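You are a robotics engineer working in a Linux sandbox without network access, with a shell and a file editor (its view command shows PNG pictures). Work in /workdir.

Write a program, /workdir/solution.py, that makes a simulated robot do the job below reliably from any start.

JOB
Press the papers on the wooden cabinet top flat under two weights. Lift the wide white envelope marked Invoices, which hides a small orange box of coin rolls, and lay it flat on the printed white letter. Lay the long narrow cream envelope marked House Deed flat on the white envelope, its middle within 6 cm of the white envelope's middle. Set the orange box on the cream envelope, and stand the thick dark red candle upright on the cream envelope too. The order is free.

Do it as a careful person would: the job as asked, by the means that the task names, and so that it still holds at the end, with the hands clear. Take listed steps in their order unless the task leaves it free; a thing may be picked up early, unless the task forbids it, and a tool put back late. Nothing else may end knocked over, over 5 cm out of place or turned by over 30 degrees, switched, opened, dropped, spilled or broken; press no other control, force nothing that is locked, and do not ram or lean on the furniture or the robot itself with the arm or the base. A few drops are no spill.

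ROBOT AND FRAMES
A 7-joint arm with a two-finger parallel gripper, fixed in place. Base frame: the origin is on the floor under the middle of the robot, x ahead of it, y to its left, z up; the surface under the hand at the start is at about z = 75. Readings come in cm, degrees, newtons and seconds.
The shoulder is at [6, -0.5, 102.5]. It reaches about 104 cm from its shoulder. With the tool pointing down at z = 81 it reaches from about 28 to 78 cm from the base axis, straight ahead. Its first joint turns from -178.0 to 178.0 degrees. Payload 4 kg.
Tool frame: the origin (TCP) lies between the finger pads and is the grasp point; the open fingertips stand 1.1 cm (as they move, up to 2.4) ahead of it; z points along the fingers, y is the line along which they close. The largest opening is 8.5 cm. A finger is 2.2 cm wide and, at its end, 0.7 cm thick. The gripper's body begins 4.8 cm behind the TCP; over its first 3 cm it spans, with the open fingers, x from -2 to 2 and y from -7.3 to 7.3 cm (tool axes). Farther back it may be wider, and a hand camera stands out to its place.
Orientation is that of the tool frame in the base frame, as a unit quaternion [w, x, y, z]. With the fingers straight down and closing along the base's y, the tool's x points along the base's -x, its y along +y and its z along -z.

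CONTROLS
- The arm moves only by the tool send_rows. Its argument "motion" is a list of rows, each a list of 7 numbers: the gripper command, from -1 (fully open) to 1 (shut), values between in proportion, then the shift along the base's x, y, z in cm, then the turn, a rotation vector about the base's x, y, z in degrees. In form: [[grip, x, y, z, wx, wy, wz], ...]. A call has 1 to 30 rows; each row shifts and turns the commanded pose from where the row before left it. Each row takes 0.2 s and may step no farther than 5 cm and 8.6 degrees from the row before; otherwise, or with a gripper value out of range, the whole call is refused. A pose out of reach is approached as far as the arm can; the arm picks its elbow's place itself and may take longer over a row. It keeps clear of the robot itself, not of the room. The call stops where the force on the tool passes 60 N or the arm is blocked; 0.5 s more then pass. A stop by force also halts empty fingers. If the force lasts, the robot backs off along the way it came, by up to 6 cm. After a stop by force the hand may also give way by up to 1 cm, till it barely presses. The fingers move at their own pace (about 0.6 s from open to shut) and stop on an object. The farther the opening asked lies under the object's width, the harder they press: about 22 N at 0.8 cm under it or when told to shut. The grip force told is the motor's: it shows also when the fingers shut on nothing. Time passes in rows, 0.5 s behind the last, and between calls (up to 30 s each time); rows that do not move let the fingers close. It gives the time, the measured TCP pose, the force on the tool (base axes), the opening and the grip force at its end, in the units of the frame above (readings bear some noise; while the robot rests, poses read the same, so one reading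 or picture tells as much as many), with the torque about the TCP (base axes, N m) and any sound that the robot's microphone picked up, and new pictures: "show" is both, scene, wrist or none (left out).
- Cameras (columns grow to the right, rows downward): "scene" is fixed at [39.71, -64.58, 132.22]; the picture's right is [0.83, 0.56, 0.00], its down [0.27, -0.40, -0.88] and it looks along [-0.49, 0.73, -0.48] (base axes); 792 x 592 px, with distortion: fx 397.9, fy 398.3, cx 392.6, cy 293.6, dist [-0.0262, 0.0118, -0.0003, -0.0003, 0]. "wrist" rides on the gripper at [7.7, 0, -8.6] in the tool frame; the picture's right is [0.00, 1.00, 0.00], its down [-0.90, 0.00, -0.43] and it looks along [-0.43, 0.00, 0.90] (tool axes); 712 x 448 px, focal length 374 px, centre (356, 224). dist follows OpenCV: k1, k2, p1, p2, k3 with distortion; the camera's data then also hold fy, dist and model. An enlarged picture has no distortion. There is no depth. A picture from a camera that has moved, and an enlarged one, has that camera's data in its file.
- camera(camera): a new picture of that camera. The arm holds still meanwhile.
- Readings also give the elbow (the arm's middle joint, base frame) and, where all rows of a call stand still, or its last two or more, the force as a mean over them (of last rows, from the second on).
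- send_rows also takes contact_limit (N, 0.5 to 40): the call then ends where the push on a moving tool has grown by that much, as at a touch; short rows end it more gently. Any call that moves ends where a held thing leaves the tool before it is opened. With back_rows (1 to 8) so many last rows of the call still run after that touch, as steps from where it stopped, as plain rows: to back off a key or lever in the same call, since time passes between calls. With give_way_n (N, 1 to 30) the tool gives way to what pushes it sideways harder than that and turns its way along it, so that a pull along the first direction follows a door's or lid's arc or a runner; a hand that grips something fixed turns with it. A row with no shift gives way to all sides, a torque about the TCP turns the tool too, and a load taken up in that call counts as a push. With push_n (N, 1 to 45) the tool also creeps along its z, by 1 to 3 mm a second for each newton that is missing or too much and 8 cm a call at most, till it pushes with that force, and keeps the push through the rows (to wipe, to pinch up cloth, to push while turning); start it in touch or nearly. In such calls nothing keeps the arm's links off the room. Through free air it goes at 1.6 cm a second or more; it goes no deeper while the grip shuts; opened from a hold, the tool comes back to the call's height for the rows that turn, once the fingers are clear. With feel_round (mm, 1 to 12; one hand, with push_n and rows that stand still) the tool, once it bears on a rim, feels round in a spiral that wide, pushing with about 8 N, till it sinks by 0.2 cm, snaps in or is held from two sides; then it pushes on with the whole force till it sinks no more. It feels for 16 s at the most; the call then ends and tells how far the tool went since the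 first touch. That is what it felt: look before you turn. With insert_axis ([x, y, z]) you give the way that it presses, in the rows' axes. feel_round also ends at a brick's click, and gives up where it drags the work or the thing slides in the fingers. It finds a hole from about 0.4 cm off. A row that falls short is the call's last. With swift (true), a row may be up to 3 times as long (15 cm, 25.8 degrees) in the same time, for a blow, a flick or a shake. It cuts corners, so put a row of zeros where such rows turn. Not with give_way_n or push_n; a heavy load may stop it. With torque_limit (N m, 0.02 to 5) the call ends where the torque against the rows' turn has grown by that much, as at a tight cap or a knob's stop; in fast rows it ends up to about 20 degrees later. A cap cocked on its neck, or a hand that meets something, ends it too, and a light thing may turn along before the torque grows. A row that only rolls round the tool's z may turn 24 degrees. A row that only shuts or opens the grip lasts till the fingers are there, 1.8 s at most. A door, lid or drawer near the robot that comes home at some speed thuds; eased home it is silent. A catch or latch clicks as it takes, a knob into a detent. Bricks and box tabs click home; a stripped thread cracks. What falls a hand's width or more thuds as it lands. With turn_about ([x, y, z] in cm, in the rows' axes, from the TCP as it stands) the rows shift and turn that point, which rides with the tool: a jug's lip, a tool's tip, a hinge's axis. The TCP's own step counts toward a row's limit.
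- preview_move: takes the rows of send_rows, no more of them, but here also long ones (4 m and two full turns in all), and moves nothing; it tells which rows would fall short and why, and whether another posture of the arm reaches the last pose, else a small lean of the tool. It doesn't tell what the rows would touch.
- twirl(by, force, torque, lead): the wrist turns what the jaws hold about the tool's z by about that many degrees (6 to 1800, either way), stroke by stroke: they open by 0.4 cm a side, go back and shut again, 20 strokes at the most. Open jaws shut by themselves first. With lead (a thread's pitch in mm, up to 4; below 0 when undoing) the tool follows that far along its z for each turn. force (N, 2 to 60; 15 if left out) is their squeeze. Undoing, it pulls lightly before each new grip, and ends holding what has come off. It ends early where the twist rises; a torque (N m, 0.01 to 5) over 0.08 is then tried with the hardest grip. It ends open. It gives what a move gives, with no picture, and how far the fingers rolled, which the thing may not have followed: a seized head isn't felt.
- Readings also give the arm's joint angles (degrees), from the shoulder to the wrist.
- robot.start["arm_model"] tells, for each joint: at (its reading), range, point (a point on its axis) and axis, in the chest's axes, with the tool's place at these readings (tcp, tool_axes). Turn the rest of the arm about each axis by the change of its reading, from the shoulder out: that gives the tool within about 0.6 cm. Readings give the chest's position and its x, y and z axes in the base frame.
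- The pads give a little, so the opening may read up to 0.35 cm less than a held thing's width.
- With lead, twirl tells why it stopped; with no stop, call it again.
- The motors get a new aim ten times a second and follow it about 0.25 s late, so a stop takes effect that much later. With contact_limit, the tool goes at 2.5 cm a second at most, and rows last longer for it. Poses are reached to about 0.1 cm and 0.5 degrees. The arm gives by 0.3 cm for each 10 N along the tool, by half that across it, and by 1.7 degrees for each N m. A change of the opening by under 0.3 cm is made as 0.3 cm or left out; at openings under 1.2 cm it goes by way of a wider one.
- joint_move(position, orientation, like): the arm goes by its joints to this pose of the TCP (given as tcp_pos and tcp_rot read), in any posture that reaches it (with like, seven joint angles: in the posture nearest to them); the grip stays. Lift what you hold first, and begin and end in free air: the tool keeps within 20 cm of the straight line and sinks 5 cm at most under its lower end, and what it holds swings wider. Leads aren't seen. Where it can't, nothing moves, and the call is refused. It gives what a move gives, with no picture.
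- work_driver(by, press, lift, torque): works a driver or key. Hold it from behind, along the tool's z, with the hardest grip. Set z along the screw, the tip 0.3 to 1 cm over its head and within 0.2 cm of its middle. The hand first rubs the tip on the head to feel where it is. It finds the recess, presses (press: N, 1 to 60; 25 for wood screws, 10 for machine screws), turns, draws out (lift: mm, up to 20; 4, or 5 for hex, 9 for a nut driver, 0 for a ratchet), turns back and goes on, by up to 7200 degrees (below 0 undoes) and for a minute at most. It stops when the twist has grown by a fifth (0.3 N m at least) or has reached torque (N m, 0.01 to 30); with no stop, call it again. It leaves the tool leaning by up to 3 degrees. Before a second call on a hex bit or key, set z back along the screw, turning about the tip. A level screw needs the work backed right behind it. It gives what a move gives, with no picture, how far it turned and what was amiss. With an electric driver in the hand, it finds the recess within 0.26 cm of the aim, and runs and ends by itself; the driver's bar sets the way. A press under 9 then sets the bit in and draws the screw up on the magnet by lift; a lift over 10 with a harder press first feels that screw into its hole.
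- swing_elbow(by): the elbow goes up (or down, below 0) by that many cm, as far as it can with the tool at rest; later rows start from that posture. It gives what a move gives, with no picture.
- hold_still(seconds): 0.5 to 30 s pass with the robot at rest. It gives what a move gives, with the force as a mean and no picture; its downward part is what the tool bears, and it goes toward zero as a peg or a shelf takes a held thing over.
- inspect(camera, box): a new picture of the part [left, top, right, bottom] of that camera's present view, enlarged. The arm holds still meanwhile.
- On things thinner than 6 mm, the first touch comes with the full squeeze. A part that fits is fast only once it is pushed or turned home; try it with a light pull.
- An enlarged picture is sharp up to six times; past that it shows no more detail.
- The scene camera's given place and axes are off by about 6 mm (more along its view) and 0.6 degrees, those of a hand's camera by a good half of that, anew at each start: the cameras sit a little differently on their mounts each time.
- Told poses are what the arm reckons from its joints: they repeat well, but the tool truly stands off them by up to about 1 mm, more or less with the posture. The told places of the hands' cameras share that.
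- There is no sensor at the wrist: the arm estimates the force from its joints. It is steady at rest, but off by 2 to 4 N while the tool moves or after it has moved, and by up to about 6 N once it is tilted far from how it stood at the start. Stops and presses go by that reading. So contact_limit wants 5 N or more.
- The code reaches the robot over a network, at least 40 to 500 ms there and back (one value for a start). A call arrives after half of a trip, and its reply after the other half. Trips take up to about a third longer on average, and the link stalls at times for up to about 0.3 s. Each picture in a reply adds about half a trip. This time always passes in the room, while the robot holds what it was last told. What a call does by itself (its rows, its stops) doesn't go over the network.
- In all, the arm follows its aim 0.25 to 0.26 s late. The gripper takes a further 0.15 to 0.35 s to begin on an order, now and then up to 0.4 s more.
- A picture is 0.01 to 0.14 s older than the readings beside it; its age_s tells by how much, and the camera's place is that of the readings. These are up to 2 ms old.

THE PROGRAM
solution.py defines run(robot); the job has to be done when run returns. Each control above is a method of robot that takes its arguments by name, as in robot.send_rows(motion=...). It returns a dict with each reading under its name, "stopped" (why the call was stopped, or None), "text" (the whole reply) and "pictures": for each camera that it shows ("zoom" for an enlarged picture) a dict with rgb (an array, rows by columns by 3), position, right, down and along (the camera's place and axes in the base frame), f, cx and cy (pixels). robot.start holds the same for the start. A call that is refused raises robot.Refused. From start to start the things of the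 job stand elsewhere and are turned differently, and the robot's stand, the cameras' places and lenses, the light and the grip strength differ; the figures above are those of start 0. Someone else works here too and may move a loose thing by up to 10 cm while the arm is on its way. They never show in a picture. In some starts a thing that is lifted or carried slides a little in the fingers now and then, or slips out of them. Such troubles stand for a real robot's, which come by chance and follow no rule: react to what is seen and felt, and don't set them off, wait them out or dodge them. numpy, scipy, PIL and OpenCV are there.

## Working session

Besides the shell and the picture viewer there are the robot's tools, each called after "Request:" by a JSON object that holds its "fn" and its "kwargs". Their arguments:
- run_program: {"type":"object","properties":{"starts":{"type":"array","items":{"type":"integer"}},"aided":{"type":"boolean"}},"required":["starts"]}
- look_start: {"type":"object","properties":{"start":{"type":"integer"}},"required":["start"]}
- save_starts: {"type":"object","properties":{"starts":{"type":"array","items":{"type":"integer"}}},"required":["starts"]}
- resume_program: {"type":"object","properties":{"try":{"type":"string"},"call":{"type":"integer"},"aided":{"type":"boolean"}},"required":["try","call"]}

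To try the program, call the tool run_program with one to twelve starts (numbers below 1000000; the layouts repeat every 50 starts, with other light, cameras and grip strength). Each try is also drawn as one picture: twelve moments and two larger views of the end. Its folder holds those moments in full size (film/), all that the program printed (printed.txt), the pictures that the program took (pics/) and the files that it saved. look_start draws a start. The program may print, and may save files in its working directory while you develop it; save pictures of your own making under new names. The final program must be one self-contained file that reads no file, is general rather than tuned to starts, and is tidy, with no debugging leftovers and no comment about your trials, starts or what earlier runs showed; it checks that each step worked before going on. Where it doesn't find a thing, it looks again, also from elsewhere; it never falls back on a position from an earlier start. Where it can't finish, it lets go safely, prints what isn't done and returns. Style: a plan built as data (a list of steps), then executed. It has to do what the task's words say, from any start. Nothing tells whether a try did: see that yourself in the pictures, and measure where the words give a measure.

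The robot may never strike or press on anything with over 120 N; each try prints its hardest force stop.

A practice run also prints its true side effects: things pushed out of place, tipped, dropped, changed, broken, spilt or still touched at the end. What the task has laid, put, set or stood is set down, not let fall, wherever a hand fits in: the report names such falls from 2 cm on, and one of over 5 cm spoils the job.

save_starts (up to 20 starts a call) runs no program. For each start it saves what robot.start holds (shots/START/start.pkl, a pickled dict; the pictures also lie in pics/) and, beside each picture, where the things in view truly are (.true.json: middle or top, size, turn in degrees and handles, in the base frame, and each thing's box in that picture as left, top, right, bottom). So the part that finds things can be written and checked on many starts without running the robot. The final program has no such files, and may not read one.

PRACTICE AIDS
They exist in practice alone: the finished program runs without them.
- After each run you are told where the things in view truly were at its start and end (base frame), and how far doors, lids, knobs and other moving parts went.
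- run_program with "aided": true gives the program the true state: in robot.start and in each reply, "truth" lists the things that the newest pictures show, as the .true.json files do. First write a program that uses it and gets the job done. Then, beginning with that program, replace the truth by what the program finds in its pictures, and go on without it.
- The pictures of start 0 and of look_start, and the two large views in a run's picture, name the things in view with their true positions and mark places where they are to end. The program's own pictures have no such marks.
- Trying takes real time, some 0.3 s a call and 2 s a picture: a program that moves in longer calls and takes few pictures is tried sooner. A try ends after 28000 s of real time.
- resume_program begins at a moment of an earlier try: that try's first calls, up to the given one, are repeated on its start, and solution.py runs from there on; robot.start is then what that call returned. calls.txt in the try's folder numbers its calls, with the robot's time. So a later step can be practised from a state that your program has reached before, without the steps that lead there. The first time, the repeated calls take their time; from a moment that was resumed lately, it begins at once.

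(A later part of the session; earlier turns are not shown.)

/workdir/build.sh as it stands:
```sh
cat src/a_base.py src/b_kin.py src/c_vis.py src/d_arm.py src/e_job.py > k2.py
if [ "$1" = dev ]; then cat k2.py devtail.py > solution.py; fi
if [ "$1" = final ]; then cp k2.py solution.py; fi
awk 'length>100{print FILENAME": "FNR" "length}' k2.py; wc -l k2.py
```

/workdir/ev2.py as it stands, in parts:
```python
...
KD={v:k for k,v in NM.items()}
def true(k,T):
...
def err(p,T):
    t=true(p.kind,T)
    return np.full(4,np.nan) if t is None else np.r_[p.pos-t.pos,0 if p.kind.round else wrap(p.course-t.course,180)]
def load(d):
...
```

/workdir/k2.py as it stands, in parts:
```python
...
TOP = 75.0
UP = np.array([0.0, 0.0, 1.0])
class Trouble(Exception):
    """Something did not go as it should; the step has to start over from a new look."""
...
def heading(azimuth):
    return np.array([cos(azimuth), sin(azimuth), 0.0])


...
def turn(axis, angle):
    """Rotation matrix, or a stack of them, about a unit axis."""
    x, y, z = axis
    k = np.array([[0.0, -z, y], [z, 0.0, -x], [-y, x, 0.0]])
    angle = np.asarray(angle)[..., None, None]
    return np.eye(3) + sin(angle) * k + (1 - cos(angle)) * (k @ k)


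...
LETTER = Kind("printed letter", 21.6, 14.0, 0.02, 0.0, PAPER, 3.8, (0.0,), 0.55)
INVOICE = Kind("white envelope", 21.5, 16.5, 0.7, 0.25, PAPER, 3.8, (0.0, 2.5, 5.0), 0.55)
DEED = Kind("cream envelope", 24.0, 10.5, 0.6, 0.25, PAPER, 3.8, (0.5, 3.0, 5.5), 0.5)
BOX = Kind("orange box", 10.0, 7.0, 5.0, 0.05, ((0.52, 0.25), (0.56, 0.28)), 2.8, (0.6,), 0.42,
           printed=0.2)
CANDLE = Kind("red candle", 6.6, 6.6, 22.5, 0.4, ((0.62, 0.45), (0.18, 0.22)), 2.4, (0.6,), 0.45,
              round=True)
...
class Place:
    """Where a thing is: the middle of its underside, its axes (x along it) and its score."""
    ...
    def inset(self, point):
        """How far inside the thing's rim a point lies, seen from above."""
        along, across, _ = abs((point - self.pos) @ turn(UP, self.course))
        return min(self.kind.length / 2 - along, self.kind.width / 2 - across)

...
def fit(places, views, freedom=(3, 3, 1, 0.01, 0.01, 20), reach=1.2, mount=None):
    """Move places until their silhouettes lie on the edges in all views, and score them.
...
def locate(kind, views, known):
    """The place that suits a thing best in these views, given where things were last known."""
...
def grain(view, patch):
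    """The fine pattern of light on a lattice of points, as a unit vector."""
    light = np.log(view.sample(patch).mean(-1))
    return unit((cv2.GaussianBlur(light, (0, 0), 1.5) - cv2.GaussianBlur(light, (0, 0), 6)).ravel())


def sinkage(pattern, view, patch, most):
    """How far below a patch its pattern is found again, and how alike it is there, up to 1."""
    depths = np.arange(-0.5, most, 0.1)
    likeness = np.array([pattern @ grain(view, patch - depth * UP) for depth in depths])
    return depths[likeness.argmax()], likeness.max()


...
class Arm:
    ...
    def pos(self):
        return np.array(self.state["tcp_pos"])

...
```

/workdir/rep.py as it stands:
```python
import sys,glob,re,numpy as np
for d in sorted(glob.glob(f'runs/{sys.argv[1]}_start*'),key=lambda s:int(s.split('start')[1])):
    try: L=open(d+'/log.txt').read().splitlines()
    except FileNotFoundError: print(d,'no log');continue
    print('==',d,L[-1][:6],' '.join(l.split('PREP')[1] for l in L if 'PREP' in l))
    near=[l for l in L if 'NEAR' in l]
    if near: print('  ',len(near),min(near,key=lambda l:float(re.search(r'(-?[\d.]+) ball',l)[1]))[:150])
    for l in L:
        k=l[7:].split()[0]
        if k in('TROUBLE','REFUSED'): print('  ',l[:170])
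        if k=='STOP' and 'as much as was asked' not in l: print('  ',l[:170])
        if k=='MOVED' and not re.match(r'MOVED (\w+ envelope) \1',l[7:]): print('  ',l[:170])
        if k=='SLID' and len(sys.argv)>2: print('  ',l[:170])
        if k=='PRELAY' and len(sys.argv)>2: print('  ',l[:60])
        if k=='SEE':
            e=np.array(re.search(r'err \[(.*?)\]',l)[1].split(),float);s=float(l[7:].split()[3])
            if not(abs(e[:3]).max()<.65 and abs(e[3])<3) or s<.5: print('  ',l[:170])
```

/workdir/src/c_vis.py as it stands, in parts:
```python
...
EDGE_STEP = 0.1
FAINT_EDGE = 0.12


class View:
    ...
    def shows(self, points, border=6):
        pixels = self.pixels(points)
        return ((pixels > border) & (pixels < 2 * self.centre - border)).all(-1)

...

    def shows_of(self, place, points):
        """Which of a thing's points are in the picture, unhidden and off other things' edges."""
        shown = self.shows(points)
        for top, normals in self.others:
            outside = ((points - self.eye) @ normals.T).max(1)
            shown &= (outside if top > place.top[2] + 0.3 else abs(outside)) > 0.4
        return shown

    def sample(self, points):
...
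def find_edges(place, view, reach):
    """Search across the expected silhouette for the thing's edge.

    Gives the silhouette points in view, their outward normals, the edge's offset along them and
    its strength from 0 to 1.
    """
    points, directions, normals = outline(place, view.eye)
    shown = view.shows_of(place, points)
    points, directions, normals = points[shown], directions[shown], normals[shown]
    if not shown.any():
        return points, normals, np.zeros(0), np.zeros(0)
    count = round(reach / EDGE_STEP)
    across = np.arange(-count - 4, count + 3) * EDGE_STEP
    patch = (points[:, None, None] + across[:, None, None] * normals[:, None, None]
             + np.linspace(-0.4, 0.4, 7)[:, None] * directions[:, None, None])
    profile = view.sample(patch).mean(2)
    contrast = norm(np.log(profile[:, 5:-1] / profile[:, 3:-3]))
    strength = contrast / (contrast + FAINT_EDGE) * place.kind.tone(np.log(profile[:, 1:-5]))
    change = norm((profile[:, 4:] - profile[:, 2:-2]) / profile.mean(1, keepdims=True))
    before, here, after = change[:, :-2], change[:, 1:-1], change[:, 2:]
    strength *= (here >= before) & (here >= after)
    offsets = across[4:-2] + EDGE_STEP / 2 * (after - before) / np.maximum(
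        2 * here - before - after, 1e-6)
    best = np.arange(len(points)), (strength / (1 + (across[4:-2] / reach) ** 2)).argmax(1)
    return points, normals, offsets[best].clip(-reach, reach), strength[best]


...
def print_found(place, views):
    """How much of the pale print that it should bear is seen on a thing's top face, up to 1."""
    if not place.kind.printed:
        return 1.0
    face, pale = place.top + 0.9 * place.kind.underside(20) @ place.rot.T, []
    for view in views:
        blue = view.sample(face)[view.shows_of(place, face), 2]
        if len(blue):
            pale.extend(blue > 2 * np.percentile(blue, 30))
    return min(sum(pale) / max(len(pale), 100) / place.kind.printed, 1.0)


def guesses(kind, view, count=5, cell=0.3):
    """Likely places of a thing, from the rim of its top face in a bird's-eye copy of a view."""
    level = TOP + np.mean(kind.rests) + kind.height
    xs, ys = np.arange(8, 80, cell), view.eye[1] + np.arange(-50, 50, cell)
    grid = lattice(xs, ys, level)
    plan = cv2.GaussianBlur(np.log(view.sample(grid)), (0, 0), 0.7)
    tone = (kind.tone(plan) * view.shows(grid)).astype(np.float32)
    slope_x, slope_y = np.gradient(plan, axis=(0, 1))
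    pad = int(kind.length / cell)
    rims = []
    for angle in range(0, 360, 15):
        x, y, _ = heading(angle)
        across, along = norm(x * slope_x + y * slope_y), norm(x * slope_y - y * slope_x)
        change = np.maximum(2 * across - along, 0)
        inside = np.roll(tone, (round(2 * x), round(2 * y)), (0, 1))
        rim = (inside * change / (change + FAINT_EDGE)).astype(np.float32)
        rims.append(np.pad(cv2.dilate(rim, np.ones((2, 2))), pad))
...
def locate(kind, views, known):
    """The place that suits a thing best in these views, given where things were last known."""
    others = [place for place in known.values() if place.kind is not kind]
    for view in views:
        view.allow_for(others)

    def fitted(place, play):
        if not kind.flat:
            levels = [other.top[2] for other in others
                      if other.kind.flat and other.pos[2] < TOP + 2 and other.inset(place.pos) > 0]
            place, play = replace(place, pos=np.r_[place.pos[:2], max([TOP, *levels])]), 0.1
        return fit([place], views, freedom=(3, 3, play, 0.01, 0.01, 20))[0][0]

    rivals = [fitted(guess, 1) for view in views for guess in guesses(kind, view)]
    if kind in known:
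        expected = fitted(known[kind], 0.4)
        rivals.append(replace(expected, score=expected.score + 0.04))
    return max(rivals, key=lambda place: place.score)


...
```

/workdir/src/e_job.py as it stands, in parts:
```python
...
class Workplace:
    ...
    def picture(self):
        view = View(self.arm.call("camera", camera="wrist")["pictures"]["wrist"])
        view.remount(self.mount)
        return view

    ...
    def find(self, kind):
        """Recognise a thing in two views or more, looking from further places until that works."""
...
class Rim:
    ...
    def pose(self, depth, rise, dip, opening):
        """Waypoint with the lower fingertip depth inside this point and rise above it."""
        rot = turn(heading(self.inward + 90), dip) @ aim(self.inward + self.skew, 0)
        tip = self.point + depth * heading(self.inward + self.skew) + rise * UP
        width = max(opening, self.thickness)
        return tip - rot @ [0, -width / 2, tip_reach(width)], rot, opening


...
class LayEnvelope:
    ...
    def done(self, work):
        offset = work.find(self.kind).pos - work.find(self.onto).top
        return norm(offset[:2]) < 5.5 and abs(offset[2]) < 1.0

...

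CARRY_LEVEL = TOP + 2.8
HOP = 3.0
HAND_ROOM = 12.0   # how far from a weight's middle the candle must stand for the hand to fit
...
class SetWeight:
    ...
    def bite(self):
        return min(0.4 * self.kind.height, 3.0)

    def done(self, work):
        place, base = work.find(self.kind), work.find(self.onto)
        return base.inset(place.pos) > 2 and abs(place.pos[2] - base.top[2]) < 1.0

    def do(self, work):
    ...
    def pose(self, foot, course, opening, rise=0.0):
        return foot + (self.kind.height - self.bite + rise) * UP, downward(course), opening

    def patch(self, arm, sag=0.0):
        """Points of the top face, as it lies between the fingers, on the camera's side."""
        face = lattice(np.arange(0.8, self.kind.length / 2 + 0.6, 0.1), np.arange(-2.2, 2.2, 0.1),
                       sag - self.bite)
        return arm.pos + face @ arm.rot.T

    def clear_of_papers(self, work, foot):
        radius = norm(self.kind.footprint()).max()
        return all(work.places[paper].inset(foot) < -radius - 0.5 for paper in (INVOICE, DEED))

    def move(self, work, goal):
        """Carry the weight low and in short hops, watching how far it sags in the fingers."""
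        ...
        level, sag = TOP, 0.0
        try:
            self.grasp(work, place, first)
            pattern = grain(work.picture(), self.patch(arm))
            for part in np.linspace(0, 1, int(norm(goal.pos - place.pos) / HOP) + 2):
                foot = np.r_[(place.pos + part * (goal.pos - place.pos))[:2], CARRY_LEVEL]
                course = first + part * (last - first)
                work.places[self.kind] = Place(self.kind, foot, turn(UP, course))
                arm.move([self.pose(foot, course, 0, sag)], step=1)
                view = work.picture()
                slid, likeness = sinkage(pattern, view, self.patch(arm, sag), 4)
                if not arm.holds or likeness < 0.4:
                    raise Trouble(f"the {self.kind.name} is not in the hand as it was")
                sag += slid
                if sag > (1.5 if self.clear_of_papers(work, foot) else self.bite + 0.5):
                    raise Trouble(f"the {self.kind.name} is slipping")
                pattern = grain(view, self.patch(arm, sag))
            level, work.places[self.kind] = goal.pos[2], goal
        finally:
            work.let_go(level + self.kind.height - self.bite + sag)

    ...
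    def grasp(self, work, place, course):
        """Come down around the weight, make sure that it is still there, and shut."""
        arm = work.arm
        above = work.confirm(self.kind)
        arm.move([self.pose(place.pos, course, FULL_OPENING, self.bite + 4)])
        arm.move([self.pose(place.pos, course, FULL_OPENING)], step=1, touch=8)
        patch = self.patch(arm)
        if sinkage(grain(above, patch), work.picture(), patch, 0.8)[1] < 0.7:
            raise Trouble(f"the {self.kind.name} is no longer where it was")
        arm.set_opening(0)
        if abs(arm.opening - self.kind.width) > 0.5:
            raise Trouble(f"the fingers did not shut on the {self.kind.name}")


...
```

```bash
cd /workdir && cat > t32.py <<'E'
# recall of the deed / invoice on the stack without a hint
from ev2 import *
import os,time,k2
from multiprocessing import Pool
def job(d):
    out=[]
    try: S=load(d)
    except Exception: return out
    for s in S:
        k=s['kind']
        if k is not KD[sys.argv[1]]: continue
        t=true(k,s['truth'])
        if t is None or t.pos[2]>76.2 or len(s['views'])<2: continue
        vs=s['mk']();kn={kk:p for kk,p in s['known'].items() if kk is not k}
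        if len(sys.argv)>2:
            for kk in (LETTER,INVOICE,DEED):
                if kk in kn and kn[kk].pos[2]<77: kn[kk]=Place(kk,kn[kk].pos+[1,2.5,0],turn(UP,5)@kn[kk].rot)
        t0=time.time();p=locate(k,vs,kn);dt=time.time()-t0
        tf=fit([t],vs,freedom=(3,3,.4,.01,.01,20))[0][0]
        n=sum(t.inset(s['known'][w].pos)>0 and s['known'][w].pos[2]<77 for w in (BOX,CANDLE))
        out.append((d[5:],s['t'],n,p.score,tf.score,err(p,s['truth']),dt))
    return out
if __name__=='__main__':
    ds=[d for d in sorted(glob.glob('runs/0[12]*_start*')) if os.path.exists(d+'/dev.pkl')]
    R=sum(Pool(2).map(job,ds),[])
    for n in (0,1,2):
        r=[x for x in R if x[2]==n];ok=[x for x in r if abs(x[5][:3]).max()<.8 and abs(x[5][3])<3];bad=[x for x in r if not any(x is o for o in ok)]
        print('weights',n,'n',len(r),'ok',len(ok),'true score pct',np.percentile([x[4] for x in r],[0,10,50]) if r else '','bad scores',np.array(sorted(x[3] for x in bad)))
    print('time',np.mean([x[6] for x in R]))
E
export OMP_NUM_THREADS=1; time python3 t32.py 'deed envelope'; time python3 t32.py 'deed envelope' stale; python3 t32.py 'invoice envelope'; python3 t32.py 'invoice envelope' stale
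```

```text
weights 0 n 59 ok 59 true score pct [0.66 0.74 0.79] bad scores []
weights 1 n 77 ok 52 true score pct [0.44 0.46 0.7 ] bad scores [0.26 0.27 0.28 0.28 0.28 0.3  0.31 0.31 0.32 0.32 0.32 0.32 0.32 0.33 0.33 0.33 0.33 0.34 0.34 0.34 0.34 0.34 0.37 0.52 0.64]
weights 2 n 96 ok 34 true score pct [0.55 0.57 0.65] bad scores [0.28 0.28 0.28 0.28 0.31 0.31 0.31 0.31 0.32 0.33 0.33 0.33 0.33 0.33 0.33 0.33 0.33 0.33 0.33 0.33 0.33 0.34 0.34 0.34 0.34 0.34 0.34 0.34 0.34 0.34 0.34 0.34 0.34 0.34 0.34 0.35 0.35 0.35 0.35
 0.35 0.35 0.36 0.36 0.36 0.36 0.36 0.36 0.38 0.38 0.38 0.38 0.38 0.38 0.38 0.39 0.4  0.4  0.4  0.4  0.4  0.41 0.56]
time 1.371549278497696
weights 0 n 59 ok 59 true score pct [0.65 0.7  0.79] bad scores []
weights 1 n 77 ok 52 true score pct [0.42 0.47 0.7 ] bad scores [0.26 0.27 0.28 0.28 0.28 0.3  0.31 0.31 0.32 0.32 0.32 0.32 0.32 0.33 0.33 0.33 0.33 0.34 0.34 0.34 0.34 0.34 0.37 0.52 0.58]
weights 2 n 96 ok 34 true score pct [0.56 0.6  0.66] bad scores [0.28 0.28 0.28 0.28 0.31 0.31 0.31 0.31 0.32 0.33 0.33 0.33 0.33 0.33 0.33 0.33 0.33 0.34 0.34 0.34 0.34 0.34 0.34 0.34 0.34 0.34 0.34 0.34 0.34 0.34 0.34 0.35 0.35 0.35 0.35 0.35 0.35 0.36 0.36
 0.36 0.36 0.36 0.36 0.38 0.38 0.38 0.39 0.4  0.4  0.4  0.4  0.4  0.5  0.5  0.5  0.5  0.54 0.54 0.55 0.55 0.71 0.72]
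time 1.3762364449172184
weights 0 n 79 ok 79 true score pct [0.88 0.9  0.92] bad scores []
weights 1 n 0 ok 0 true score pct  bad scores []
weights 2 n 53 ok 53 true score pct [0.54 0.79 0.84] bad scores []
time 1.1902772043690537
weights 0 n 79 ok 79 true score pct [0.72 0.78 0.91] bad scores []
weights 1 n 0 ok 0 true score pct  bad scores []
weights 2 n 53 ok 53 true score pct [0.61 0.75 0.8 ] bad scores []
time 1.1954109289429404
real	2m55.896s
user	5m21.017s
sys	0m5.008s

real	2m59.217s
user	5m20.798s
sys	0m5.014s
```

```bash
cd /workdir && cp -r src src_021 && python3 - <<'E'
p='src/c_vis.py';s=open(p).read()
s=s.replace('''    def shows_of(self, place, points):
        """Which of a thing's points are in the picture, unhidden and off other things' edges."""
        shown = self.shows(points)
        for top, normals in self.others:
            outside = ((points - self.eye) @ normals.T).max(1)
            shown &= (outside if top > place.top[2] + 0.3 else abs(outside)) > 0.4
        return shown
''','''    def shows_of(self, level, points, margin=0.4):
        """Which points of a thing that high are in view, unhidden and off other things' edges."""
        shown = self.shows(points)
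        for top, normals in self.others:
            outside = ((points - self.eye) @ normals.T).max(-1)
            shown &= (outside if top > level + 0.3 else abs(outside)) > margin
        return shown
''')
s=s.replace("view.shows_of(place, points)","view.shows_of(place.top[2], points)").replace("view.shows_of(place, face)","view.shows_of(place.top[2], face)")
s=s.replace('''    slope_x, slope_y = np.gradient(plan, axis=(0, 1))
''','''    slope_x, slope_y = np.gradient(plan, axis=(0, 1)) * view.shows_of(level, grid, 0.7)[..., None]
''')
open(p,'w').write(s)
E
sh build.sh; export OMP_NUM_THREADS=1; time python3 t32.py 'deed envelope'
```

```text
1123 k2.py
weights 0 n 59 ok 39 true score pct [0.66 0.74 0.79] bad scores [0.3  0.3  0.31 0.32 0.32 0.32 0.32 0.33 0.33 0.33 0.33 0.34 0.34 0.34 0.34 0.34 0.35 0.37 0.38 0.48]
weights 1 n 77 ok 0 true score pct [0.44 0.46 0.7 ] bad scores [0.26 0.26 0.27 0.27 0.28 0.28 0.28 0.28 0.3  0.31 0.31 0.31 0.31 0.31 0.31 0.31 0.31 0.32 0.32 0.32 0.32 0.32 0.32 0.32 0.32 0.32 0.32 0.32 0.32 0.32 0.33 0.33 0.33 0.33 0.33 0.33 0.33 0.33 0.33
 0.33 0.33 0.34 0.34 0.34 0.34 0.34 0.34 0.34 0.34 0.34 0.34 0.34 0.34 0.34 0.35 0.35 0.35 0.36 0.36 0.36 0.36 0.37 0.37 0.37 0.37 0.38 0.39 0.46 0.47 0.49 0.5  0.51 0.51 0.52 0.53 0.53 0.63]
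weights 2 n 96 ok 0 true score pct [0.55 0.57 0.65] bad scores [0.28 0.28 0.28 0.28 0.29 0.3  0.3  0.3  0.31 0.31 0.31 0.31 0.31 0.31 0.32 0.32 0.32 0.32 0.32 0.32 0.32 0.32 0.32 0.32 0.32 0.33 0.33 0.33 0.33 0.33 0.33 0.33 0.33 0.33 0.33 0.33 0.33 0.33 0.33
 0.33 0.33 0.33 0.33 0.33 0.34 0.34 0.34 0.34 0.34 0.34 0.34 0.34 0.34 0.34 0.34 0.34 0.34 0.34 0.34 0.35 0.35 0.35 0.35 0.35 0.35 0.35 0.35 0.36 0.36 0.36 0.36 0.36 0.36 0.36 0.36 0.36 0.36 0.37
 0.37 0.37 0.37 0.37 0.38 0.38 0.38 0.38 0.38 0.38 0.38 0.38 0.39 0.4  0.4  0.4  0.4  0.4 ]
time 1.7386946205435128
real	3m45.517s
user	6m12.554s
sys	0m27.247s
```

```bash
cd /workdir && cp src_021/c_vis.py src/c_vis.py && python3 - <<'E'
p='src/c_vis.py';s=open(p).read()
s=s.replace('''    if kind in known:
        expected = fitted(known[kind], 0.4)
        rivals.append(replace(expected, score=expected.score + 0.04))
''','''    if kind in known:
        for shift in NUDGES:
            expected = fitted(replace(known[kind], pos=known[kind].pos + shift), 0.4)
            rivals.append(replace(expected, score=expected.score + 0.04))
''')
s=s.replace('''FAINT_EDGE = 0.12
''','''FAINT_EDGE = 0.12
NUDGES = [np.zeros(3), *(2 * heading(azimuth) for azimuth in range(0, 360, 60))]
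''')
open(p,'w').write(s)
E
sh build.sh; cat > t33.py <<'E'
# deed on the stack, after the whole stack was pushed: hints stale; invoice refreshed or not
from ev2 import *
import os,time,k2
from multiprocessing import Pool
k2.guesses=lambda *a,**k:[]
def job(d):
    out=[];rng=np.random.default_rng(len(d)+sum(map(ord,d)))
    try: S=load(d)
    except Exception: return out
    for s in S:
        k=s['kind']
        if k is not DEED: continue
        t=true(k,s['truth'])
        if t is None or t.pos[2]>76.2 or len(s['views'])<2: continue
        vs=s['mk']();kn=dict(s['known']);kn[DEED]=t;kn[INVOICE]=true(INVOICE,s['truth'])
        sh=3*heading(rng.uniform(0,360));R=turn(UP,rng.choice([-6,6]))
        for kk in (LETTER,DEED)+((INVOICE,) if sys.argv[1]=='stale' else ()): kn[kk]=Place(kk,kn[kk].pos+sh,R@kn[kk].rot)
        t0=time.time();p=locate(k,vs,kn);dt=time.time()-t0
        n=sum(t.inset(s['known'][w].pos)>0 and s['known'][w].pos[2]<77 for w in (BOX,CANDLE))
        out.append((d[5:],s['t'],n,p.score,p.pos[2],err(p,s['truth']),dt))
    return out
if __name__=='__main__':
    ds=[d for d in sorted(glob.glob('runs/0[12]*_start*')) if os.path.exists(d+'/dev.pkl')]
    R=sum(Pool(2).map(job,ds),[])
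    for n in (0,1,2):
        r=[x for x in R if x[2]==n];ok=[x for x in r if abs(x[5][:3]).max()<.8 and abs(x[5][3])<3];bad=[x for x in r if not any(x is o for o in ok)]
        print('weights',n,'n',len(r),'ok',len(ok),'score',np.percentile([x[3] for x in ok],[0,10,50]),'z',np.percentile([x[4] for x in ok],[0,50,100]))
        for x in sorted(bad,key=lambda x:-x[3])[:6]: print('    ',x[0],round(x[1]),'%.2f'%x[3],x[5])
    print('time',np.mean([x[6] for x in R]))
E
export OMP_NUM_THREADS=1; time python3 t33.py stale;  python3 t33.py fresh
```

```text
1125 k2.py
weights 0 n 59 ok 56 score [0.56 0.75 0.82] z [75.52 75.62 76.02]
     021_start12 300 0.52 [ 0.29  0.25  0.12 -3.77]
     015_start2 270 0.34 [ 1.46  0.69  0.16 -9.82]
     015_start28 275 0.34 [ 0.74  0.35  0.04 -5.66]
weights 1 n 77 ok 61 score [0.38 0.51 0.73] z [75.47 75.65 75.91]
     021_start23 352 0.68 [-0.88  0.82 -0.12 -0.53]
     019_start5 288 0.67 [-1.    1.25 -0.15  0.29]
     015_start28 497 0.59 [ -4.15  -1.12  -0.36 -27.95]
     015_start6 309 0.49 [ 1.83 -2.49 -0.14 -0.27]
     021_start16 412 0.39 [ 0.66 -0.11  0.02  4.59]
     015_start28 505 0.39 [-0.97  1.68  0.07  0.22]
weights 2 n 96 ok 91 score [0.43 0.6  0.69] z [75.52 75.69 75.82]
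     019_start9 409 0.53 [-1.03  1.1  -0.03 -0.47]
     019_start21 422 0.51 [-0.99  0.79 -0.06  0.21]
     019_start7 406 0.41 [  1.56   0.59  -0.02 -10.89]
     019_start5 370 0.38 [-0.99 -0.33 -0.02  5.14]
     021_start23 415 0.34 [ 1.47  0.82  0.01 -9.54]
time 0.23820772561533698
weights 0 n 59 ok 59 score [0.56 0.75 0.82] z [75.51 75.61 75.96]
weights 1 n 77 ok 69 score [0.33 0.51 0.73] z [75.44 75.64 75.87]
     015_start6 309 0.48 [ 1.81 -2.45 -0.17 -0.25]
     015_start28 356 0.38 [ 0.48 -0.82  0.17 -0.28]
     015_start28 487 0.33 [1.14 0.46 0.1  7.38]
     015_start28 585 0.33 [1.12 0.31 0.14 7.39]
     015_start28 446 0.32 [ 1.53 -2.91  0.1   0.03]
     015_start28 580 0.31 [1.29 0.3  0.26 8.68]
weights 2 n 96 ok 92 score [0.56 0.62 0.68] z [75.5  75.7  75.84]
     019_start21 422 0.49 [-0.92  0.72 -0.06  0.21]
     019_start7 406 0.41 [  1.71  -0.22  -0.06 -10.83]
     019_start5 370 0.39 [-0.99 -0.29 -0.03  5.03]
     021_start23 415 0.30 [ 1.19  0.73  0.03 -7.87]
time 0.22215121367882038
real	0m35.766s
user	1m0.164s
sys	0m1.168s
```

```bash
cd /workdir && python3 - <<'E'
p='src/e_job.py';s=open(p).read()
s=s.replace('''        offset = work.find(self.kind).pos - work.find(self.onto).top
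''','''        offset = work.find(self.onto).top - work.find(self.kind).pos
''')
s=s.replace("return min(0.4 * self.kind.height, 3.0)","return min(self.kind.height / 2, 3.0)")
s=s.replace('''        place, base = work.find(self.kind), work.find(self.onto)
        return base.inset(place.pos) > 2 and abs(place.pos[2] - base.top[2]) < 1.0
''','''        foot = work.find(self.kind).pos
        if work.places[self.onto].inset(foot) < 2 and not self.clear_of_papers(work, foot):
            return False
        *_, base = (work.find(paper) for paper in ENVELOPES)
        return base.inset(foot) > 2 and abs(foot[2] - base.top[2]) < 1.0
''')
s=s.replace("for paper in (INVOICE, DEED))","for paper in ENVELOPES)")
s=s.replace('''CARRY_LEVEL = TOP + 2.8
''','''ENVELOPES = (INVOICE, DEED)
CARRY_LEVEL = TOP + 2.8
''')
old=s[s.index("                arm.move([self.pose(foot, course, 0, sag)], step=1)"):s.index("            level, work.places[self.kind] = goal.pos[2], goal")]
new='''                slid = np.inf
                while slid > 0.8:
                    arm.move([self.pose(foot, course, 0, sag)], step=1)
                    view = work.picture()
                    slid, likeness = sinkage(pattern, view, self.patch(arm, sag), 4)
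                    if not arm.holds or likeness < 0.4:
                        raise Trouble(f"the {self.kind.name} is not in the hand as it was")
                    sag += min(slid, CARRY_LEVEL - TOP)
                    if sag > (1.5 if self.clear_of_papers(work, foot) else self.bite + 1):
                        raise Trouble(f"the {self.kind.name} is slipping")
                    pattern = grain(view, self.patch(arm, sag))
'''
s=s.replace(old,new)
s=s.replace("if abs(arm.opening - self.kind.width) > 0.5:","if not -0.5 < arm.opening - self.kind.width < 1:")
open(p,'w').write(s)
E
sh build.sh dev; sed -n '/^ENVELOPES/,/^# ----.*the plan/p' src/e_job.py
```

```text
1131 k2.py
ENVELOPES = (INVOICE, DEED)
CARRY_LEVEL = TOP + 2.8
HOP = 3.0
HAND_ROOM = 12.0   # how far from a weight's middle the candle must stand for the hand to fit


@dataclass(frozen=True)
class SetWeight:
    """Take a weight from above and set it on a paper, along that paper from its middle."""
    text: str
    kind: Kind
    onto: Kind
    along: float

    @property
    def bite(self):
        return min(self.kind.height / 2, 3.0)

    def done(self, work):
        foot = work.find(self.kind).pos
        if work.places[self.onto].inset(foot) < 2 and not self.clear_of_papers(work, foot):
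            return False
        *_, base = (work.find(paper) for paper in ENVELOPES)
        return base.inset(foot) > 2 and abs(foot[2] - base.top[2]) < 1.0

    def do(self, work):
        place, base, candle = (work.places[kind] for kind in (self.kind, self.onto, CANDLE))
        if place is not candle and norm(candle.pos - place.pos) < HAND_ROOM:
            if candle.pos[1] < place.pos[1] or not self.clear_of_papers(work, candle.pos):
                raise Trouble(f"the candle leaves no room to take the {self.kind.name}")
            aside = np.array([candle.pos[0], place.pos[1] + HAND_ROOM + 1.5, TOP])
            replace(self, kind=CANDLE).move(work, replace(candle, pos=aside))
        foot = base.top + self.along * heading(base.course)
        self.move(work, Place(self.kind, foot, turn(UP, base.course)))

    def pose(self, foot, course, opening, rise=0.0):
        return foot + (self.kind.height - self.bite + rise) * UP, downward(course), opening

    def patch(self, arm, sag=0.0):
        """Points of the top face, as it lies between the fingers, on the camera's side."""
        face = lattice(np.arange(0.8, self.kind.length / 2 + 0.6, 0.1), np.arange(-2.2, 2.2, 0.1),
                       sag - self.bite)
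        return arm.pos + face @ arm.rot.T

    def clear_of_papers(self, work, foot):
        radius = norm(self.kind.footprint()).max()
        return all(work.places[paper].inset(foot) < -radius - 0.5 for paper in ENVELOPES)

    def move(self, work, goal):
        """Carry the weight low and in short hops, watching how far it sags in the fingers."""
        arm, place = work.arm, work.places[self.kind]

        def way(courses):
            return [self.pose(foot, course, FULL_OPENING, rise)
                    for foot, course in zip((place.pos, goal.pos), courses) for rise in (10, 0)]

        first, last = work.room(without=self.kind).choose(self.courses(place, goal), way, 1)
        work.views = []
        work.travel(way((first, last)), 1, self.kind)
        level, sag = TOP, 0.0
        try:
            self.grasp(work, place, first)
            pattern = grain(work.picture(), self.patch(arm))
            for part in np.linspace(0, 1, int(norm(goal.pos - place.pos) / HOP) + 2):
                foot = np.r_[(place.pos + part * (goal.pos - place.pos))[:2], CARRY_LEVEL]
                course = first + part * (last - first)
                work.places[self.kind] = Place(self.kind, foot, turn(UP, course))
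                slid = np.inf
                while slid > 0.8:
                    arm.move([self.pose(foot, course, 0, sag)], step=1)
                    view = work.picture()
                    slid, likeness = sinkage(pattern, view, self.patch(arm, sag), 4)
                    if not arm.holds or likeness < 0.4:
                        raise Trouble(f"the {self.kind.name} is not in the hand as it was")
                    sag += min(slid, CARRY_LEVEL - TOP)
                    if sag > (1.5 if self.clear_of_papers(work, foot) else self.bite + 1):
                        raise Trouble(f"the {self.kind.name} is slipping")
                    pattern = grain(view, self.patch(arm, sag))
            level, work.places[self.kind] = goal.pos[2], goal
        finally:
            work.let_go(level + self.kind.height - self.bite + sag)

    def courses(self, place, goal):
        """Possible pairs of the hand's course at taking the weight and at setting it down."""
        if self.kind.round:
            return [(course, course) for course in (-60, -30, -90, -120)]
        last = goal.course - 180
        first = last + wrap(place.course - last, 180)
        return [(first, last), (first - 180, last)]

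    def grasp(self, work, place, course):
        """Come down around the weight, make sure that it is still there, and shut."""
        arm = work.arm
        above = work.confirm(self.kind)
        arm.move([self.pose(place.pos, course, FULL_OPENING, self.bite + 4)])
        arm.move([self.pose(place.pos, course, FULL_OPENING)], step=1, touch=8)
        patch = self.patch(arm)
        if sinkage(grain(above, patch), work.picture(), patch, 0.8)[1] < 0.7:
            raise Trouble(f"the {self.kind.name} is no longer where it was")
        arm.set_opening(0)
        if not -0.5 < arm.opening - self.kind.width < 1:
            raise Trouble(f"the fingers did not shut on the {self.kind.name}")


# ---------------------------------------------------------------- the plan
```

Request:
{"fn": "run_program", "kwargs": {"starts": [14,15,0,2,3,4], "aided": true}}

```text
start 14: the program ran to its end; ended at 429 s after 229 calls; force stops 0; side effects: none; picture: runs/022_start14/film.png
truly, at the start (base frame, cm): invoice envelope middle [31.5, 18.0, 80.3], turned 0.0 degrees; letter middle [33.5, -5.0, 75.0], its own corners [[27.7, -16.5, 75.0], [41.6, -15.0, 75.0], [39.3, 6.5, 75.0], [25.4, 5.0, 75.0]], 100% lying open; deed envelope middle [37.5, 63.0, 80.9], turned 90.0 degrees; pillar candle middle [30.6, 42.8, 86.2], turned -136.0 degrees; black award plaque middle [48.5, 38.9, 86.2], turned -92.0 degrees
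truly, at the end (base frame, cm): invoice envelope middle [33.4, -5.2, 75.4], turned -4.0 degrees; letter middle [33.5, -4.8, 75.0], its own corners [[27.6, -16.2, 75.0], [41.6, -14.8, 75.0], [39.4, 6.7, 75.0], [25.4, 5.3, 75.0]], 100% lying open; deed envelope middle [33.2, -5.3, 76.0], turned 120.0 degrees; coin roll box middle [35.8, -9.9, 78.8], turned 30.0 degrees; pillar candle middle [30.5, -0.5, 87.6], turned -136.0 degrees; framed lake photo middle [54.5, -7.2, 88.3], turned -97.0 degrees; pale blue award panel middle [53.1, -22.4, 87.7], turned -100.0 degrees
truly, parts that move: hutch third door turns from 0 (shut) to 95 (open) degrees: 0 at the start, 0 to 0 on the way, 0 at the end; hutch fourth door turns from 0 (shut) to 95 (open) degrees: 0 at the start, 0 to 0 on the way, 0 at the end; lateral file upper drawer slides from 0 (shut) to 360 (open) mm: 0 at the start, 0 to 0 on the way, 0 at the end; hutch second door turns from 0 (shut) to 95 (open) degrees: 0 at the start, 0 to 0 on the way, 0 at the end
The papers lie stacked under both weights.

start 15: the program ran to its end; ended at 488 s after 237 calls; force stops 0; side effects: none; picture: runs/022_start15/film.png
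truly, at the start (base frame, cm): invoice envelope middle [31.5, 23.0, 80.3], turned 0.0 degrees; letter middle [33.5, 0.0, 75.0], its own corners [[27.7, -11.5, 75.0], [41.6, -10.0, 75.0], [39.3, 11.5, 75.0], [25.4, 10.0, 75.0]], 100% lying open; deed envelope middle [37.5, 68.0, 80.9], turned 90.0 degrees; coin roll box middle [31.5, 23.0, 77.5], turned 90.0 degrees; pillar candle middle [27.9, 46.7, 86.2], turned -1.0 degrees; chair backrest middle [-30.8, 56.5, 91.7], turned to -0.0 degrees (shut 0.0, open 25.0)
truly, at the end (base frame, cm): invoice envelope middle [33.5, 0.4, 75.4], turned 1.0 degrees; letter middle [33.5, 0.1, 75.0], its own corners [[27.7, -11.4, 75.0], [41.6, -10.0, 75.0], [39.4, 11.5, 75.0], [25.4, 10.1, 75.0]], 100% lying open; deed envelope middle [33.9, 0.9, 76.0], turned 143.0 degrees; coin roll box middle [37.8, -2.5, 78.8], turned 53.0 degrees; pillar candle middle [29.2, 4.1, 87.6], turned -1.0 degrees; framed lake photo middle [54.5, -2.2, 88.3], turned -97.0 degrees; pale blue award panel middle [53.1, -17.4, 87.7], turned -100.0 degrees; small framed photo middle [52.0, 31.7, 86.2], turned -85.0 degrees
truly, parts that move: chair backrest turns from 0 (shut) to 25 (open) degrees: -0 at the start, -0 to -0 on the way, -0 at the end; lateral file upper drawer slides from 0 (shut) to 360 (open) mm: 0 at the start, 0 to 0 on the way, 0 at the end
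While trying to lay the cream envelope on the white one: the arm finds no free way.
The papers lie stacked under both weights.

start 0: the program ran to its end; ended at 533 s after 240 calls; force stops 0; side effects: none; picture: runs/022_start0/film.png
truly, at the start (base frame, cm): invoice envelope middle [31.5, 28.0, 80.3], turned 0.0 degrees; letter middle [33.5, 5.0, 75.0], its own corners [[27.7, -6.5, 75.0], [41.6, -5.0, 75.0], [39.3, 16.5, 75.0], [25.4, 15.0, 75.0]], 100% lying open; deed envelope middle [37.5, 73.0, 80.9], turned 90.0 degrees; coin roll box middle [31.5, 28.0, 77.5], turned 90.0 degrees; pillar candle middle [30.4, 53.3, 86.2], turned -31.0 degrees; framed lake photo middle [54.5, 2.8, 88.3], turned -97.0 degrees; hutch fourth door middle [42.8, 1.2, 151.0], turned to 0.0 degrees (shut 0.0, open 95.0); pale blue award panel middle [53.1, -12.4, 87.7], turned -100.0 degrees; small framed photo middle [52.0, 36.7, 86.2], turned -85.0 degrees
truly, at the end (base frame, cm): invoice envelope middle [33.3, 5.6, 75.4], turned 1.0 degrees; letter middle [33.5, 5.5, 75.0], its own corners [[27.8, -6.0, 75.0], [41.7, -4.4, 75.0], [39.3, 17.0, 75.0], [25.4, 15.5, 75.0]], 100% lying open; deed envelope middle [34.6, 6.3, 76.0], turned 140.0 degrees; coin roll box middle [38.5, 2.9, 78.8], turned 50.0 degrees; pillar candle middle [30.3, 9.9, 87.6], turned -27.0 degrees; framed lake photo middle [54.5, 2.8, 88.3], turned -97.0 degrees; pale blue award panel middle [53.1, -12.4, 87.7], turned -100.0 degrees
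truly, parts that move: hutch fourth door turns from 0 (shut) to 95 (open) degrees: 0 at the start, 0 to 0 on the way, 0 at the end; hutch third door turns from 0 (shut) to 95 (open) degrees: 0 at the start, 0 to 0 on the way, 0 at the end; lateral file upper drawer slides from 0 (shut) to 360 (open) mm: 0 at the start, 0 to 0 on the way, 0 at the end; hutch second door turns from 0 (shut) to 95 (open) degrees: 0 at the start, 0 to 0 on the way, 0 at the end
The papers lie stacked under both weights.

start 2: the program ran to its end; ended at 477 s after 235 calls; force stops 0; side effects: none; picture: runs/022_start2/film.png
truly, at the start (base frame, cm): invoice envelope middle [31.5, 23.0, 80.3], turned 0.0 degrees; letter middle [33.5, 0.0, 75.0], its own corners [[27.7, -11.5, 75.0], [41.6, -10.0, 75.0], [39.3, 11.5, 75.0], [25.4, 10.0, 75.0]], 100% lying open; deed envelope middle [37.5, 68.0, 80.9], turned 90.0 degrees; pillar candle middle [28.4, 44.2, 86.2], turned -132.0 degrees; black award plaque middle [48.5, 43.9, 86.2], turned -92.0 degrees; small framed photo middle [52.0, 31.7, 86.2], turned -85.0 degrees; book middle [47.2, 39.8, 78.7], turned -93.0 degrees
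truly, at the end (base frame, cm): invoice envelope middle [33.5, -0.5, 75.4], turned 0.0 degrees; letter middle [33.4, -0.2, 75.0], its own corners [[27.5, -11.6, 75.0], [41.4, -10.2, 75.0], [39.4, 11.3, 75.0], [25.4, 9.9, 75.0]], 100% lying open; deed envelope middle [33.1, 0.9, 76.0], turned 124.0 degrees; coin roll box middle [35.9, -3.3, 78.8], turned 34.0 degrees; pillar candle middle [29.5, 5.5, 87.6], turned -131.0 degrees; framed lake photo middle [54.5, -2.2, 88.3], turned -97.0 degrees; pale blue award panel middle [53.1, -17.4, 87.7], turned -100.0 degrees; hutch fourth door middle [42.8, -3.8, 151.0], turned to 0.0 degrees (shut 0.0, open 95.0); small framed photo middle [52.0, 31.7, 86.2], turned -85.0 degrees
truly, parts that move: hutch third door turns from 0 (shut) to 95 (open) degrees: 0 at the start, 0 to 0 on the way, 0 at the end; hutch fourth door turns from 0 (shut) to 95 (open) degrees: 0 at the start, 0 to 0 on the way, 0 at the end; lateral file upper drawer slides from 0 (shut) to 360 (open) mm: 0 at the start, 0 to 0 on the way, 0 at the end; hutch second door turns from 0 (shut) to 95 (open) degrees: 0 at the start, 0 to 0 on the way, 0 at the end
The papers lie stacked under both weights.

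start 3: the program ran to its end; ended at 494 s after 249 calls; force stops 0; side effects: none; picture: runs/022_start3/film.png
truly, at the start (base frame, cm): invoice envelope middle [31.5, 28.0, 80.3], turned 0.0 degrees; letter middle [33.5, 5.0, 75.0], its own corners [[27.7, -6.5, 75.0], [41.6, -5.0, 75.0], [39.3, 16.5, 75.0], [25.4, 15.0, 75.0]], 100% lying open; deed envelope middle [37.5, 73.0, 80.9], turned 90.0 degrees; coin roll box middle [31.5, 28.0, 77.5], turned 90.0 degrees; pillar candle middle [32.7, 50.6, 86.2], turned 180.0 degrees; small framed photo middle [52.0, 36.7, 86.2], turned -85.0 degrees; black award plaque middle [48.5, 48.9, 86.2], turned -92.0 degrees
truly, at the end (base frame, cm): invoice envelope middle [33.5, 5.7, 75.4], turned -4.0 degrees; letter middle [33.5, 5.0, 75.0], its own corners [[27.7, -6.5, 75.0], [41.6, -5.0, 75.0], [39.3, 16.5, 75.0], [25.4, 15.0, 75.0]], 100% lying open; deed envelope middle [34.3, 5.8, 76.0], turned 134.0 degrees; coin roll box middle [37.8, 2.2, 78.8], turned 44.0 degrees; pillar candle middle [30.6, 9.8, 87.6], turned 180.0 degrees; framed lake photo middle [54.5, 2.8, 88.3], turned -97.0 degrees; pale blue award panel middle [53.1, -12.4, 87.7], turned -100.0 degrees; small framed photo middle [52.0, 36.7, 86.2], turned -85.0 degrees
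truly, parts that move: hutch third door turns from 0 (shut) to 95 (open) degrees: 0 at the start, 0 to 0 on the way, 0 at the end; hutch fourth door turns from 0 (shut) to 95 (open) degrees: 0 at the start, 0 to 0 on the way, 0 at the end; lateral file upper drawer slides from 0 (shut) to 360 (open) mm: 0 at the start, 0 to 0 on the way, 0 at the end; hutch second door turns from 0 (shut) to 95 (open) degrees: 0 at the start, 0 to 0 on the way, 0 at the end
While trying to set the orange box on the cream envelope: the orange box is no longer where it was.
The papers lie stacked under both weights.

start 4: the program ran to its end; ended at 585 s after 216 calls; force stops 0; side effects: none; picture: runs/022_start4/film.png
truly, at the start (base frame, cm): invoice envelope middle [46.5, 18.0, 80.3], turned 0.0 degrees; letter middle [48.5, -5.0, 75.0], its own corners [[42.7, -16.5, 75.0], [56.6, -15.0, 75.0], [54.3, 6.5, 75.0], [40.4, 5.0, 75.0]], 100% lying open; deed envelope middle [52.5, 63.0, 80.9], turned 90.0 degrees; pillar candle middle [46.0, 40.7, 86.2], turned -139.0 degrees; framed lake photo middle [69.5, -7.2, 88.3], turned -97.0 degrees; pale blue award panel middle [68.1, -22.4, 87.7], turned -100.0 degrees; small framed photo middle [67.0, 26.7, 86.2], turned -85.0 degrees
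truly, at the end (base frame, cm): invoice envelope middle [48.0, -4.0, 75.4], turned 2.0 degrees; letter middle [48.5, -4.8, 75.0], its own corners [[42.8, -16.3, 75.0], [56.7, -14.8, 75.0], [54.3, 6.7, 75.0], [40.4, 5.1, 75.0]], 100% lying open; deed envelope middle [49.0, -4.2, 76.0], turned 104.0 degrees; coin roll box middle [46.6, 27.1, 77.5], turned 91.0 degrees; pillar candle middle [46.0, 40.7, 86.2], turned -139.0 degrees; framed lake photo middle [69.5, -7.2, 88.3], turned -97.0 degrees; pale blue award panel middle [68.1, -22.4, 87.7], turned -100.0 degrees; small framed photo middle [67.0, 26.7, 86.2], turned -85.0 degrees
truly, parts that move: chair backrest turns from 0 (shut) to 25 (open) degrees: -0 at the start, -0 to -0 on the way, -0 at the end; lateral file upper drawer slides from 0 (shut) to 360 (open) mm: 0 at the start, 0 to 0 on the way, 0 at the end
While trying to set the orange box on the cream envelope: the orange box is no longer where it was.
While trying to set the orange box on the cream envelope: the orange box is no longer where it was.
While trying to set the orange box on the cream envelope: the orange box is no longer where it was.
While trying to set the orange box on the cream envelope: the orange box is no longer where it was.
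While trying to set the orange box on the cream envelope: the orange box is no longer where it was.
While trying to set the orange box on the cream envelope: the orange box is no longer where it was.
Not done: set the orange box on the cream envelope.
Not done: stand the candle on the cream envelope.
```

```bash
cd /workdir && python3 rep.py 022 x | grep -v PRELAY | cut -c1-150; sed -n '/DO coin/,$p' runs/022_start4/log.txt | cut -c1-150 | head -30; grep -h "SINK 0.8" runs/022*/log.txt
```

```text
== runs/022_start0  532.6  skew 0 course 91 route 7  skew 0 course 136 route 10
    245.9 SLID deed envelope [0.02 0.02 0.89] [29.3, 29.5, 93.4] 18 0.59
== runs/022_start2  477.0  skew 0 course 91 route 8  skew 10 course 116 route 13
    225.2 SLID deed envelope [ 0.42  0.09 -0.76] [31.4, 32.2, 103.3] 15 0.6
    229.6 SLID deed envelope [ 0.48 -0.    0.17] [28.6, 15.6, 92.0] 12 0.6
    232.6 SLID deed envelope [0.11 0.1  0.47] [29.5, 3.4, 86.3] 9 0.6
    313.7 SLID coin roll box [-0.03  0.02  0.66] [32.9, 14.3, 79.5] 1 6.92
    317.5 SLID coin roll box [-0.07 -0.03  0.38] [34.0, 8.5, 80.1] 1 6.92
== runs/022_start3  493.9  skew 0 course 86 route 7  skew 10 course 125 route 14
     17.9 SEE letter 5 0.74 err [-0.94  0.56  0.21 -0.29] at [32.56  5.56 75.21] 96
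     17.9 SEE pillar 5 0.61 err [-1.01 -0.09  0.02  0.  ] at [31.69 50.51 75.02] 1
     17.9 SEE invoice 5 0.73 err [-0.94  0.35  0.37 -0.07] at [30.56 28.35 80.35] 90
     17.9 SEE deed 5 0.73 err [-0.9   0.02 -0.06  0.02] at [36.6  73.02 80.54] 90
    297.4 TROUBLE the orange box is no longer where it was
    477.8 SEE coin 2 0.46 err [-0.06  0.12 -0.03  0.16] at [37.74  2.32 76.27] 134
== runs/022_start4  584.5  skew 0 course 91 route 5  skew 10 course 97 route 10
    104.1 SLID invoice envelope [ 0.29 -0.16  0.42] [48.1, 12.6, 84.4] 4 0.68
    105.8 SLID invoice envelope [0.18 0.02 0.53] [48.1, 3.4, 84.6] 5 0.68
    307.3 MOVED coin roll box coin roll box [46.5, 18.0, 77.5] [46.6, 24.1, 77.5] 90.0 92.0 tcp [46.26 17.87 83.97]
    311.0 MOVED coin roll box coin roll box [46.6, 24.1, 77.5] [46.6, 27.1, 77.5] 92.0 91.0 tcp [46.26 17.82 77.48]
    318.0 TROUBLE the orange box is no longer where it was
    338.9 SEE coin 1 0.35 err [-0.82 -0.14 -0.    0.15] at [45.78 26.96 75.  ] 1
    346.2 TROUBLE the orange box is no longer where it was
    388.4 SEE coin 1 0.37 err [-0.81 -0.14 -0.    0.2 ] at [45.79 26.96 75.  ] 1
    395.8 TROUBLE the orange box is no longer where it was
    438.7 SEE coin 1 0.36 err [-0.78 -0.13 -0.   -0.01] at [45.82 26.97 75.  ] 1
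    446.0 TROUBLE the orange box is no longer where it was
    488.5 SEE coin 1 0.36 err [-0.8  -0.12 -0.    0.21] at [45.8  26.98 75.  ] 1
    495.9 TROUBLE the orange box is no longer where it was
    538.7 SEE coin 1 0.37 err [-0.78 -0.15 -0.    0.06] at [45.82 26.95 75.  ] 1
    546.0 TROUBLE the orange box is no longer where it was
== runs/022_start14  428.4  skew 0 course 86 route 10  skew 5 course 106 route 11
    200.5 SLID deed envelope [ 0.24 -0.03 -0.6 ] [37.7, 35.5, 110.8] 18 0.6
    205.5 SLID deed envelope [ 0.19 -0.05 -0.76] [35.4, 4.5, 106.5] 24 0.6
== runs/022_start15  487.4  skew 0 course 91 route 6  skew -5 course 135 route 10
     23.1 SEE pillar 5 0.53 err [ 0.72 -0.09 -0.    0.  ] at [28.62 46.61 75.  ] 13
     23.1 SEE deed 5 0.67 err [ 0.68  0.01 -0.48 -0.08] at [38.18 68.01 80.12] 90
    144.3 TROUBLE the arm finds no free way
    323.9 SLID coin roll box [-0.01  0.    0.64] [34.2, 11.5, 79.8] 1 6.88
    487.4 SEE coin 2 0.44 err [ 0.09  0.07 -0.3  -1.38] at [37.89 -2.43 76.  ] 142
 293.9 DO coin roll box
 304.9 SEE coin 1 0.67 err [-0.27 -0.12 -0.02 -0.11] at [46.23 17.88 74.98] 180
 307.3 MOVED coin roll box coin roll box [46.5, 18.0, 77.5] [46.6, 24.1, 77.5] 90.0 92.0 tcp [46.26 17.87 83.97]
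 311.0 MOVED coin roll box coin roll box [46.6, 24.1, 77.5] [46.6, 27.1, 77.5] 92.0 91.0 tcp [46.26 17.82 77.48]
 311.0 SINK 0.8 [0.3  0.21] true -0.03
 318.0 TROUBLE the orange box is no longer where it was
 325.3 SEE coin 2 0.60 err [-0.17 -0.11 -0.03 -0.04] at [46.43 26.99 74.97] 1
 325.3 SEE invoice 2 0.92 err [-0.17 -0.17 -0.17 -0.02] at [47.83 -4.17 74.86] 92
 325.3 SEE deed 2 0.83 err [-0.19 -0.2  -0.17 -0.34] at [48.81 -4.4  75.53] 104
 325.3 DO coin roll box
 338.9 SEE coin 1 0.35 err [-0.82 -0.14 -0.    0.15] at [45.78 26.96 75.  ] 1
 346.2 TROUBLE the orange box is no longer where it was
 360.7 SEE coin 2 0.59 err [-0.19 -0.1  -0.02  0.11] at [46.41 27.   74.98] 1
 376.9 SEE invoice 2 0.96 err [-0.15 -0.06 -0.14 -0.01] at [47.85 -4.06 74.88] 92
 376.9 SEE deed 2 0.84 err [-0.14 -0.06 -0.05 -0.44] at [48.86 -4.26 75.65] 104
 376.9 DO coin roll box
 388.4 SEE coin 1 0.37 err [-0.81 -0.14 -0.    0.2 ] at [45.79 26.96 75.  ] 1
 395.8 TROUBLE the orange box is no longer where it was
 410.4 SEE coin 2 0.59 err [-0.18 -0.09 -0.04  0.09] at [46.42 27.01 74.96] 1
 426.7 SEE invoice 2 0.96 err [-0.19 -0.04 -0.11  0.03] at [47.81 -4.04 74.91] 92
 426.7 SEE deed 2 0.84 err [-0.18 -0.05 -0.01 -0.5 ] at [48.82 -4.25 75.69] 104
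 426.7 DO coin roll box
 438.7 SEE coin 1 0.36 err [-0.78 -0.13 -0.   -0.01] at [45.82 26.97 75.  ] 1
 446.0 TROUBLE the orange box is no longer where it was
 460.6 SEE coin 2 0.57 err [-0.2  -0.1  -0.03  0.1 ] at [46.4  27.   74.97] 1
 476.7 SEE invoice 2 0.96 err [-0.18 -0.05 -0.11  0.03] at [47.82 -4.05 74.91] 92
 476.7 SEE deed 2 0.84 err [-0.18 -0.04 -0.01 -0.5 ] at [48.82 -4.24 75.69] 103
 476.7 DO coin roll box
 488.5 SEE coin 1 0.36 err [-0.8  -0.12 -0.    0.21] at [45.8  26.98 75.  ] 1
 495.9 TROUBLE the orange box is no longer where it was
 330.3 SINK 0.8 [0.1  0.92] true 0.05
 450.1 SINK 0.8 [0.1 0.9] true -0.03
 266.7 SINK 0.8 [-0.    0.89] true -0.01
 368.2 SINK 0.8 [0.2  0.88] true 0.04
 312.1 SINK 0.8 [-0.    0.89] true -0.06
 418.3 SINK 0.8 [0.2 0.9] true -0.04
 303.4 SINK 0.8 [-0.    0.89] true -0.03
 407.2 SINK 0.8 [0.2  0.86] true 0.05
 291.2 SINK 0.8 [-0.1   0.68] true -0.08
 317.8 SINK 0.8 [-0.   0.9] true 0.02
 416.9 SINK 0.8 [0.2  0.93] true -0.04
 311.0 SINK 0.8 [0.3  0.21] true -0.03
```

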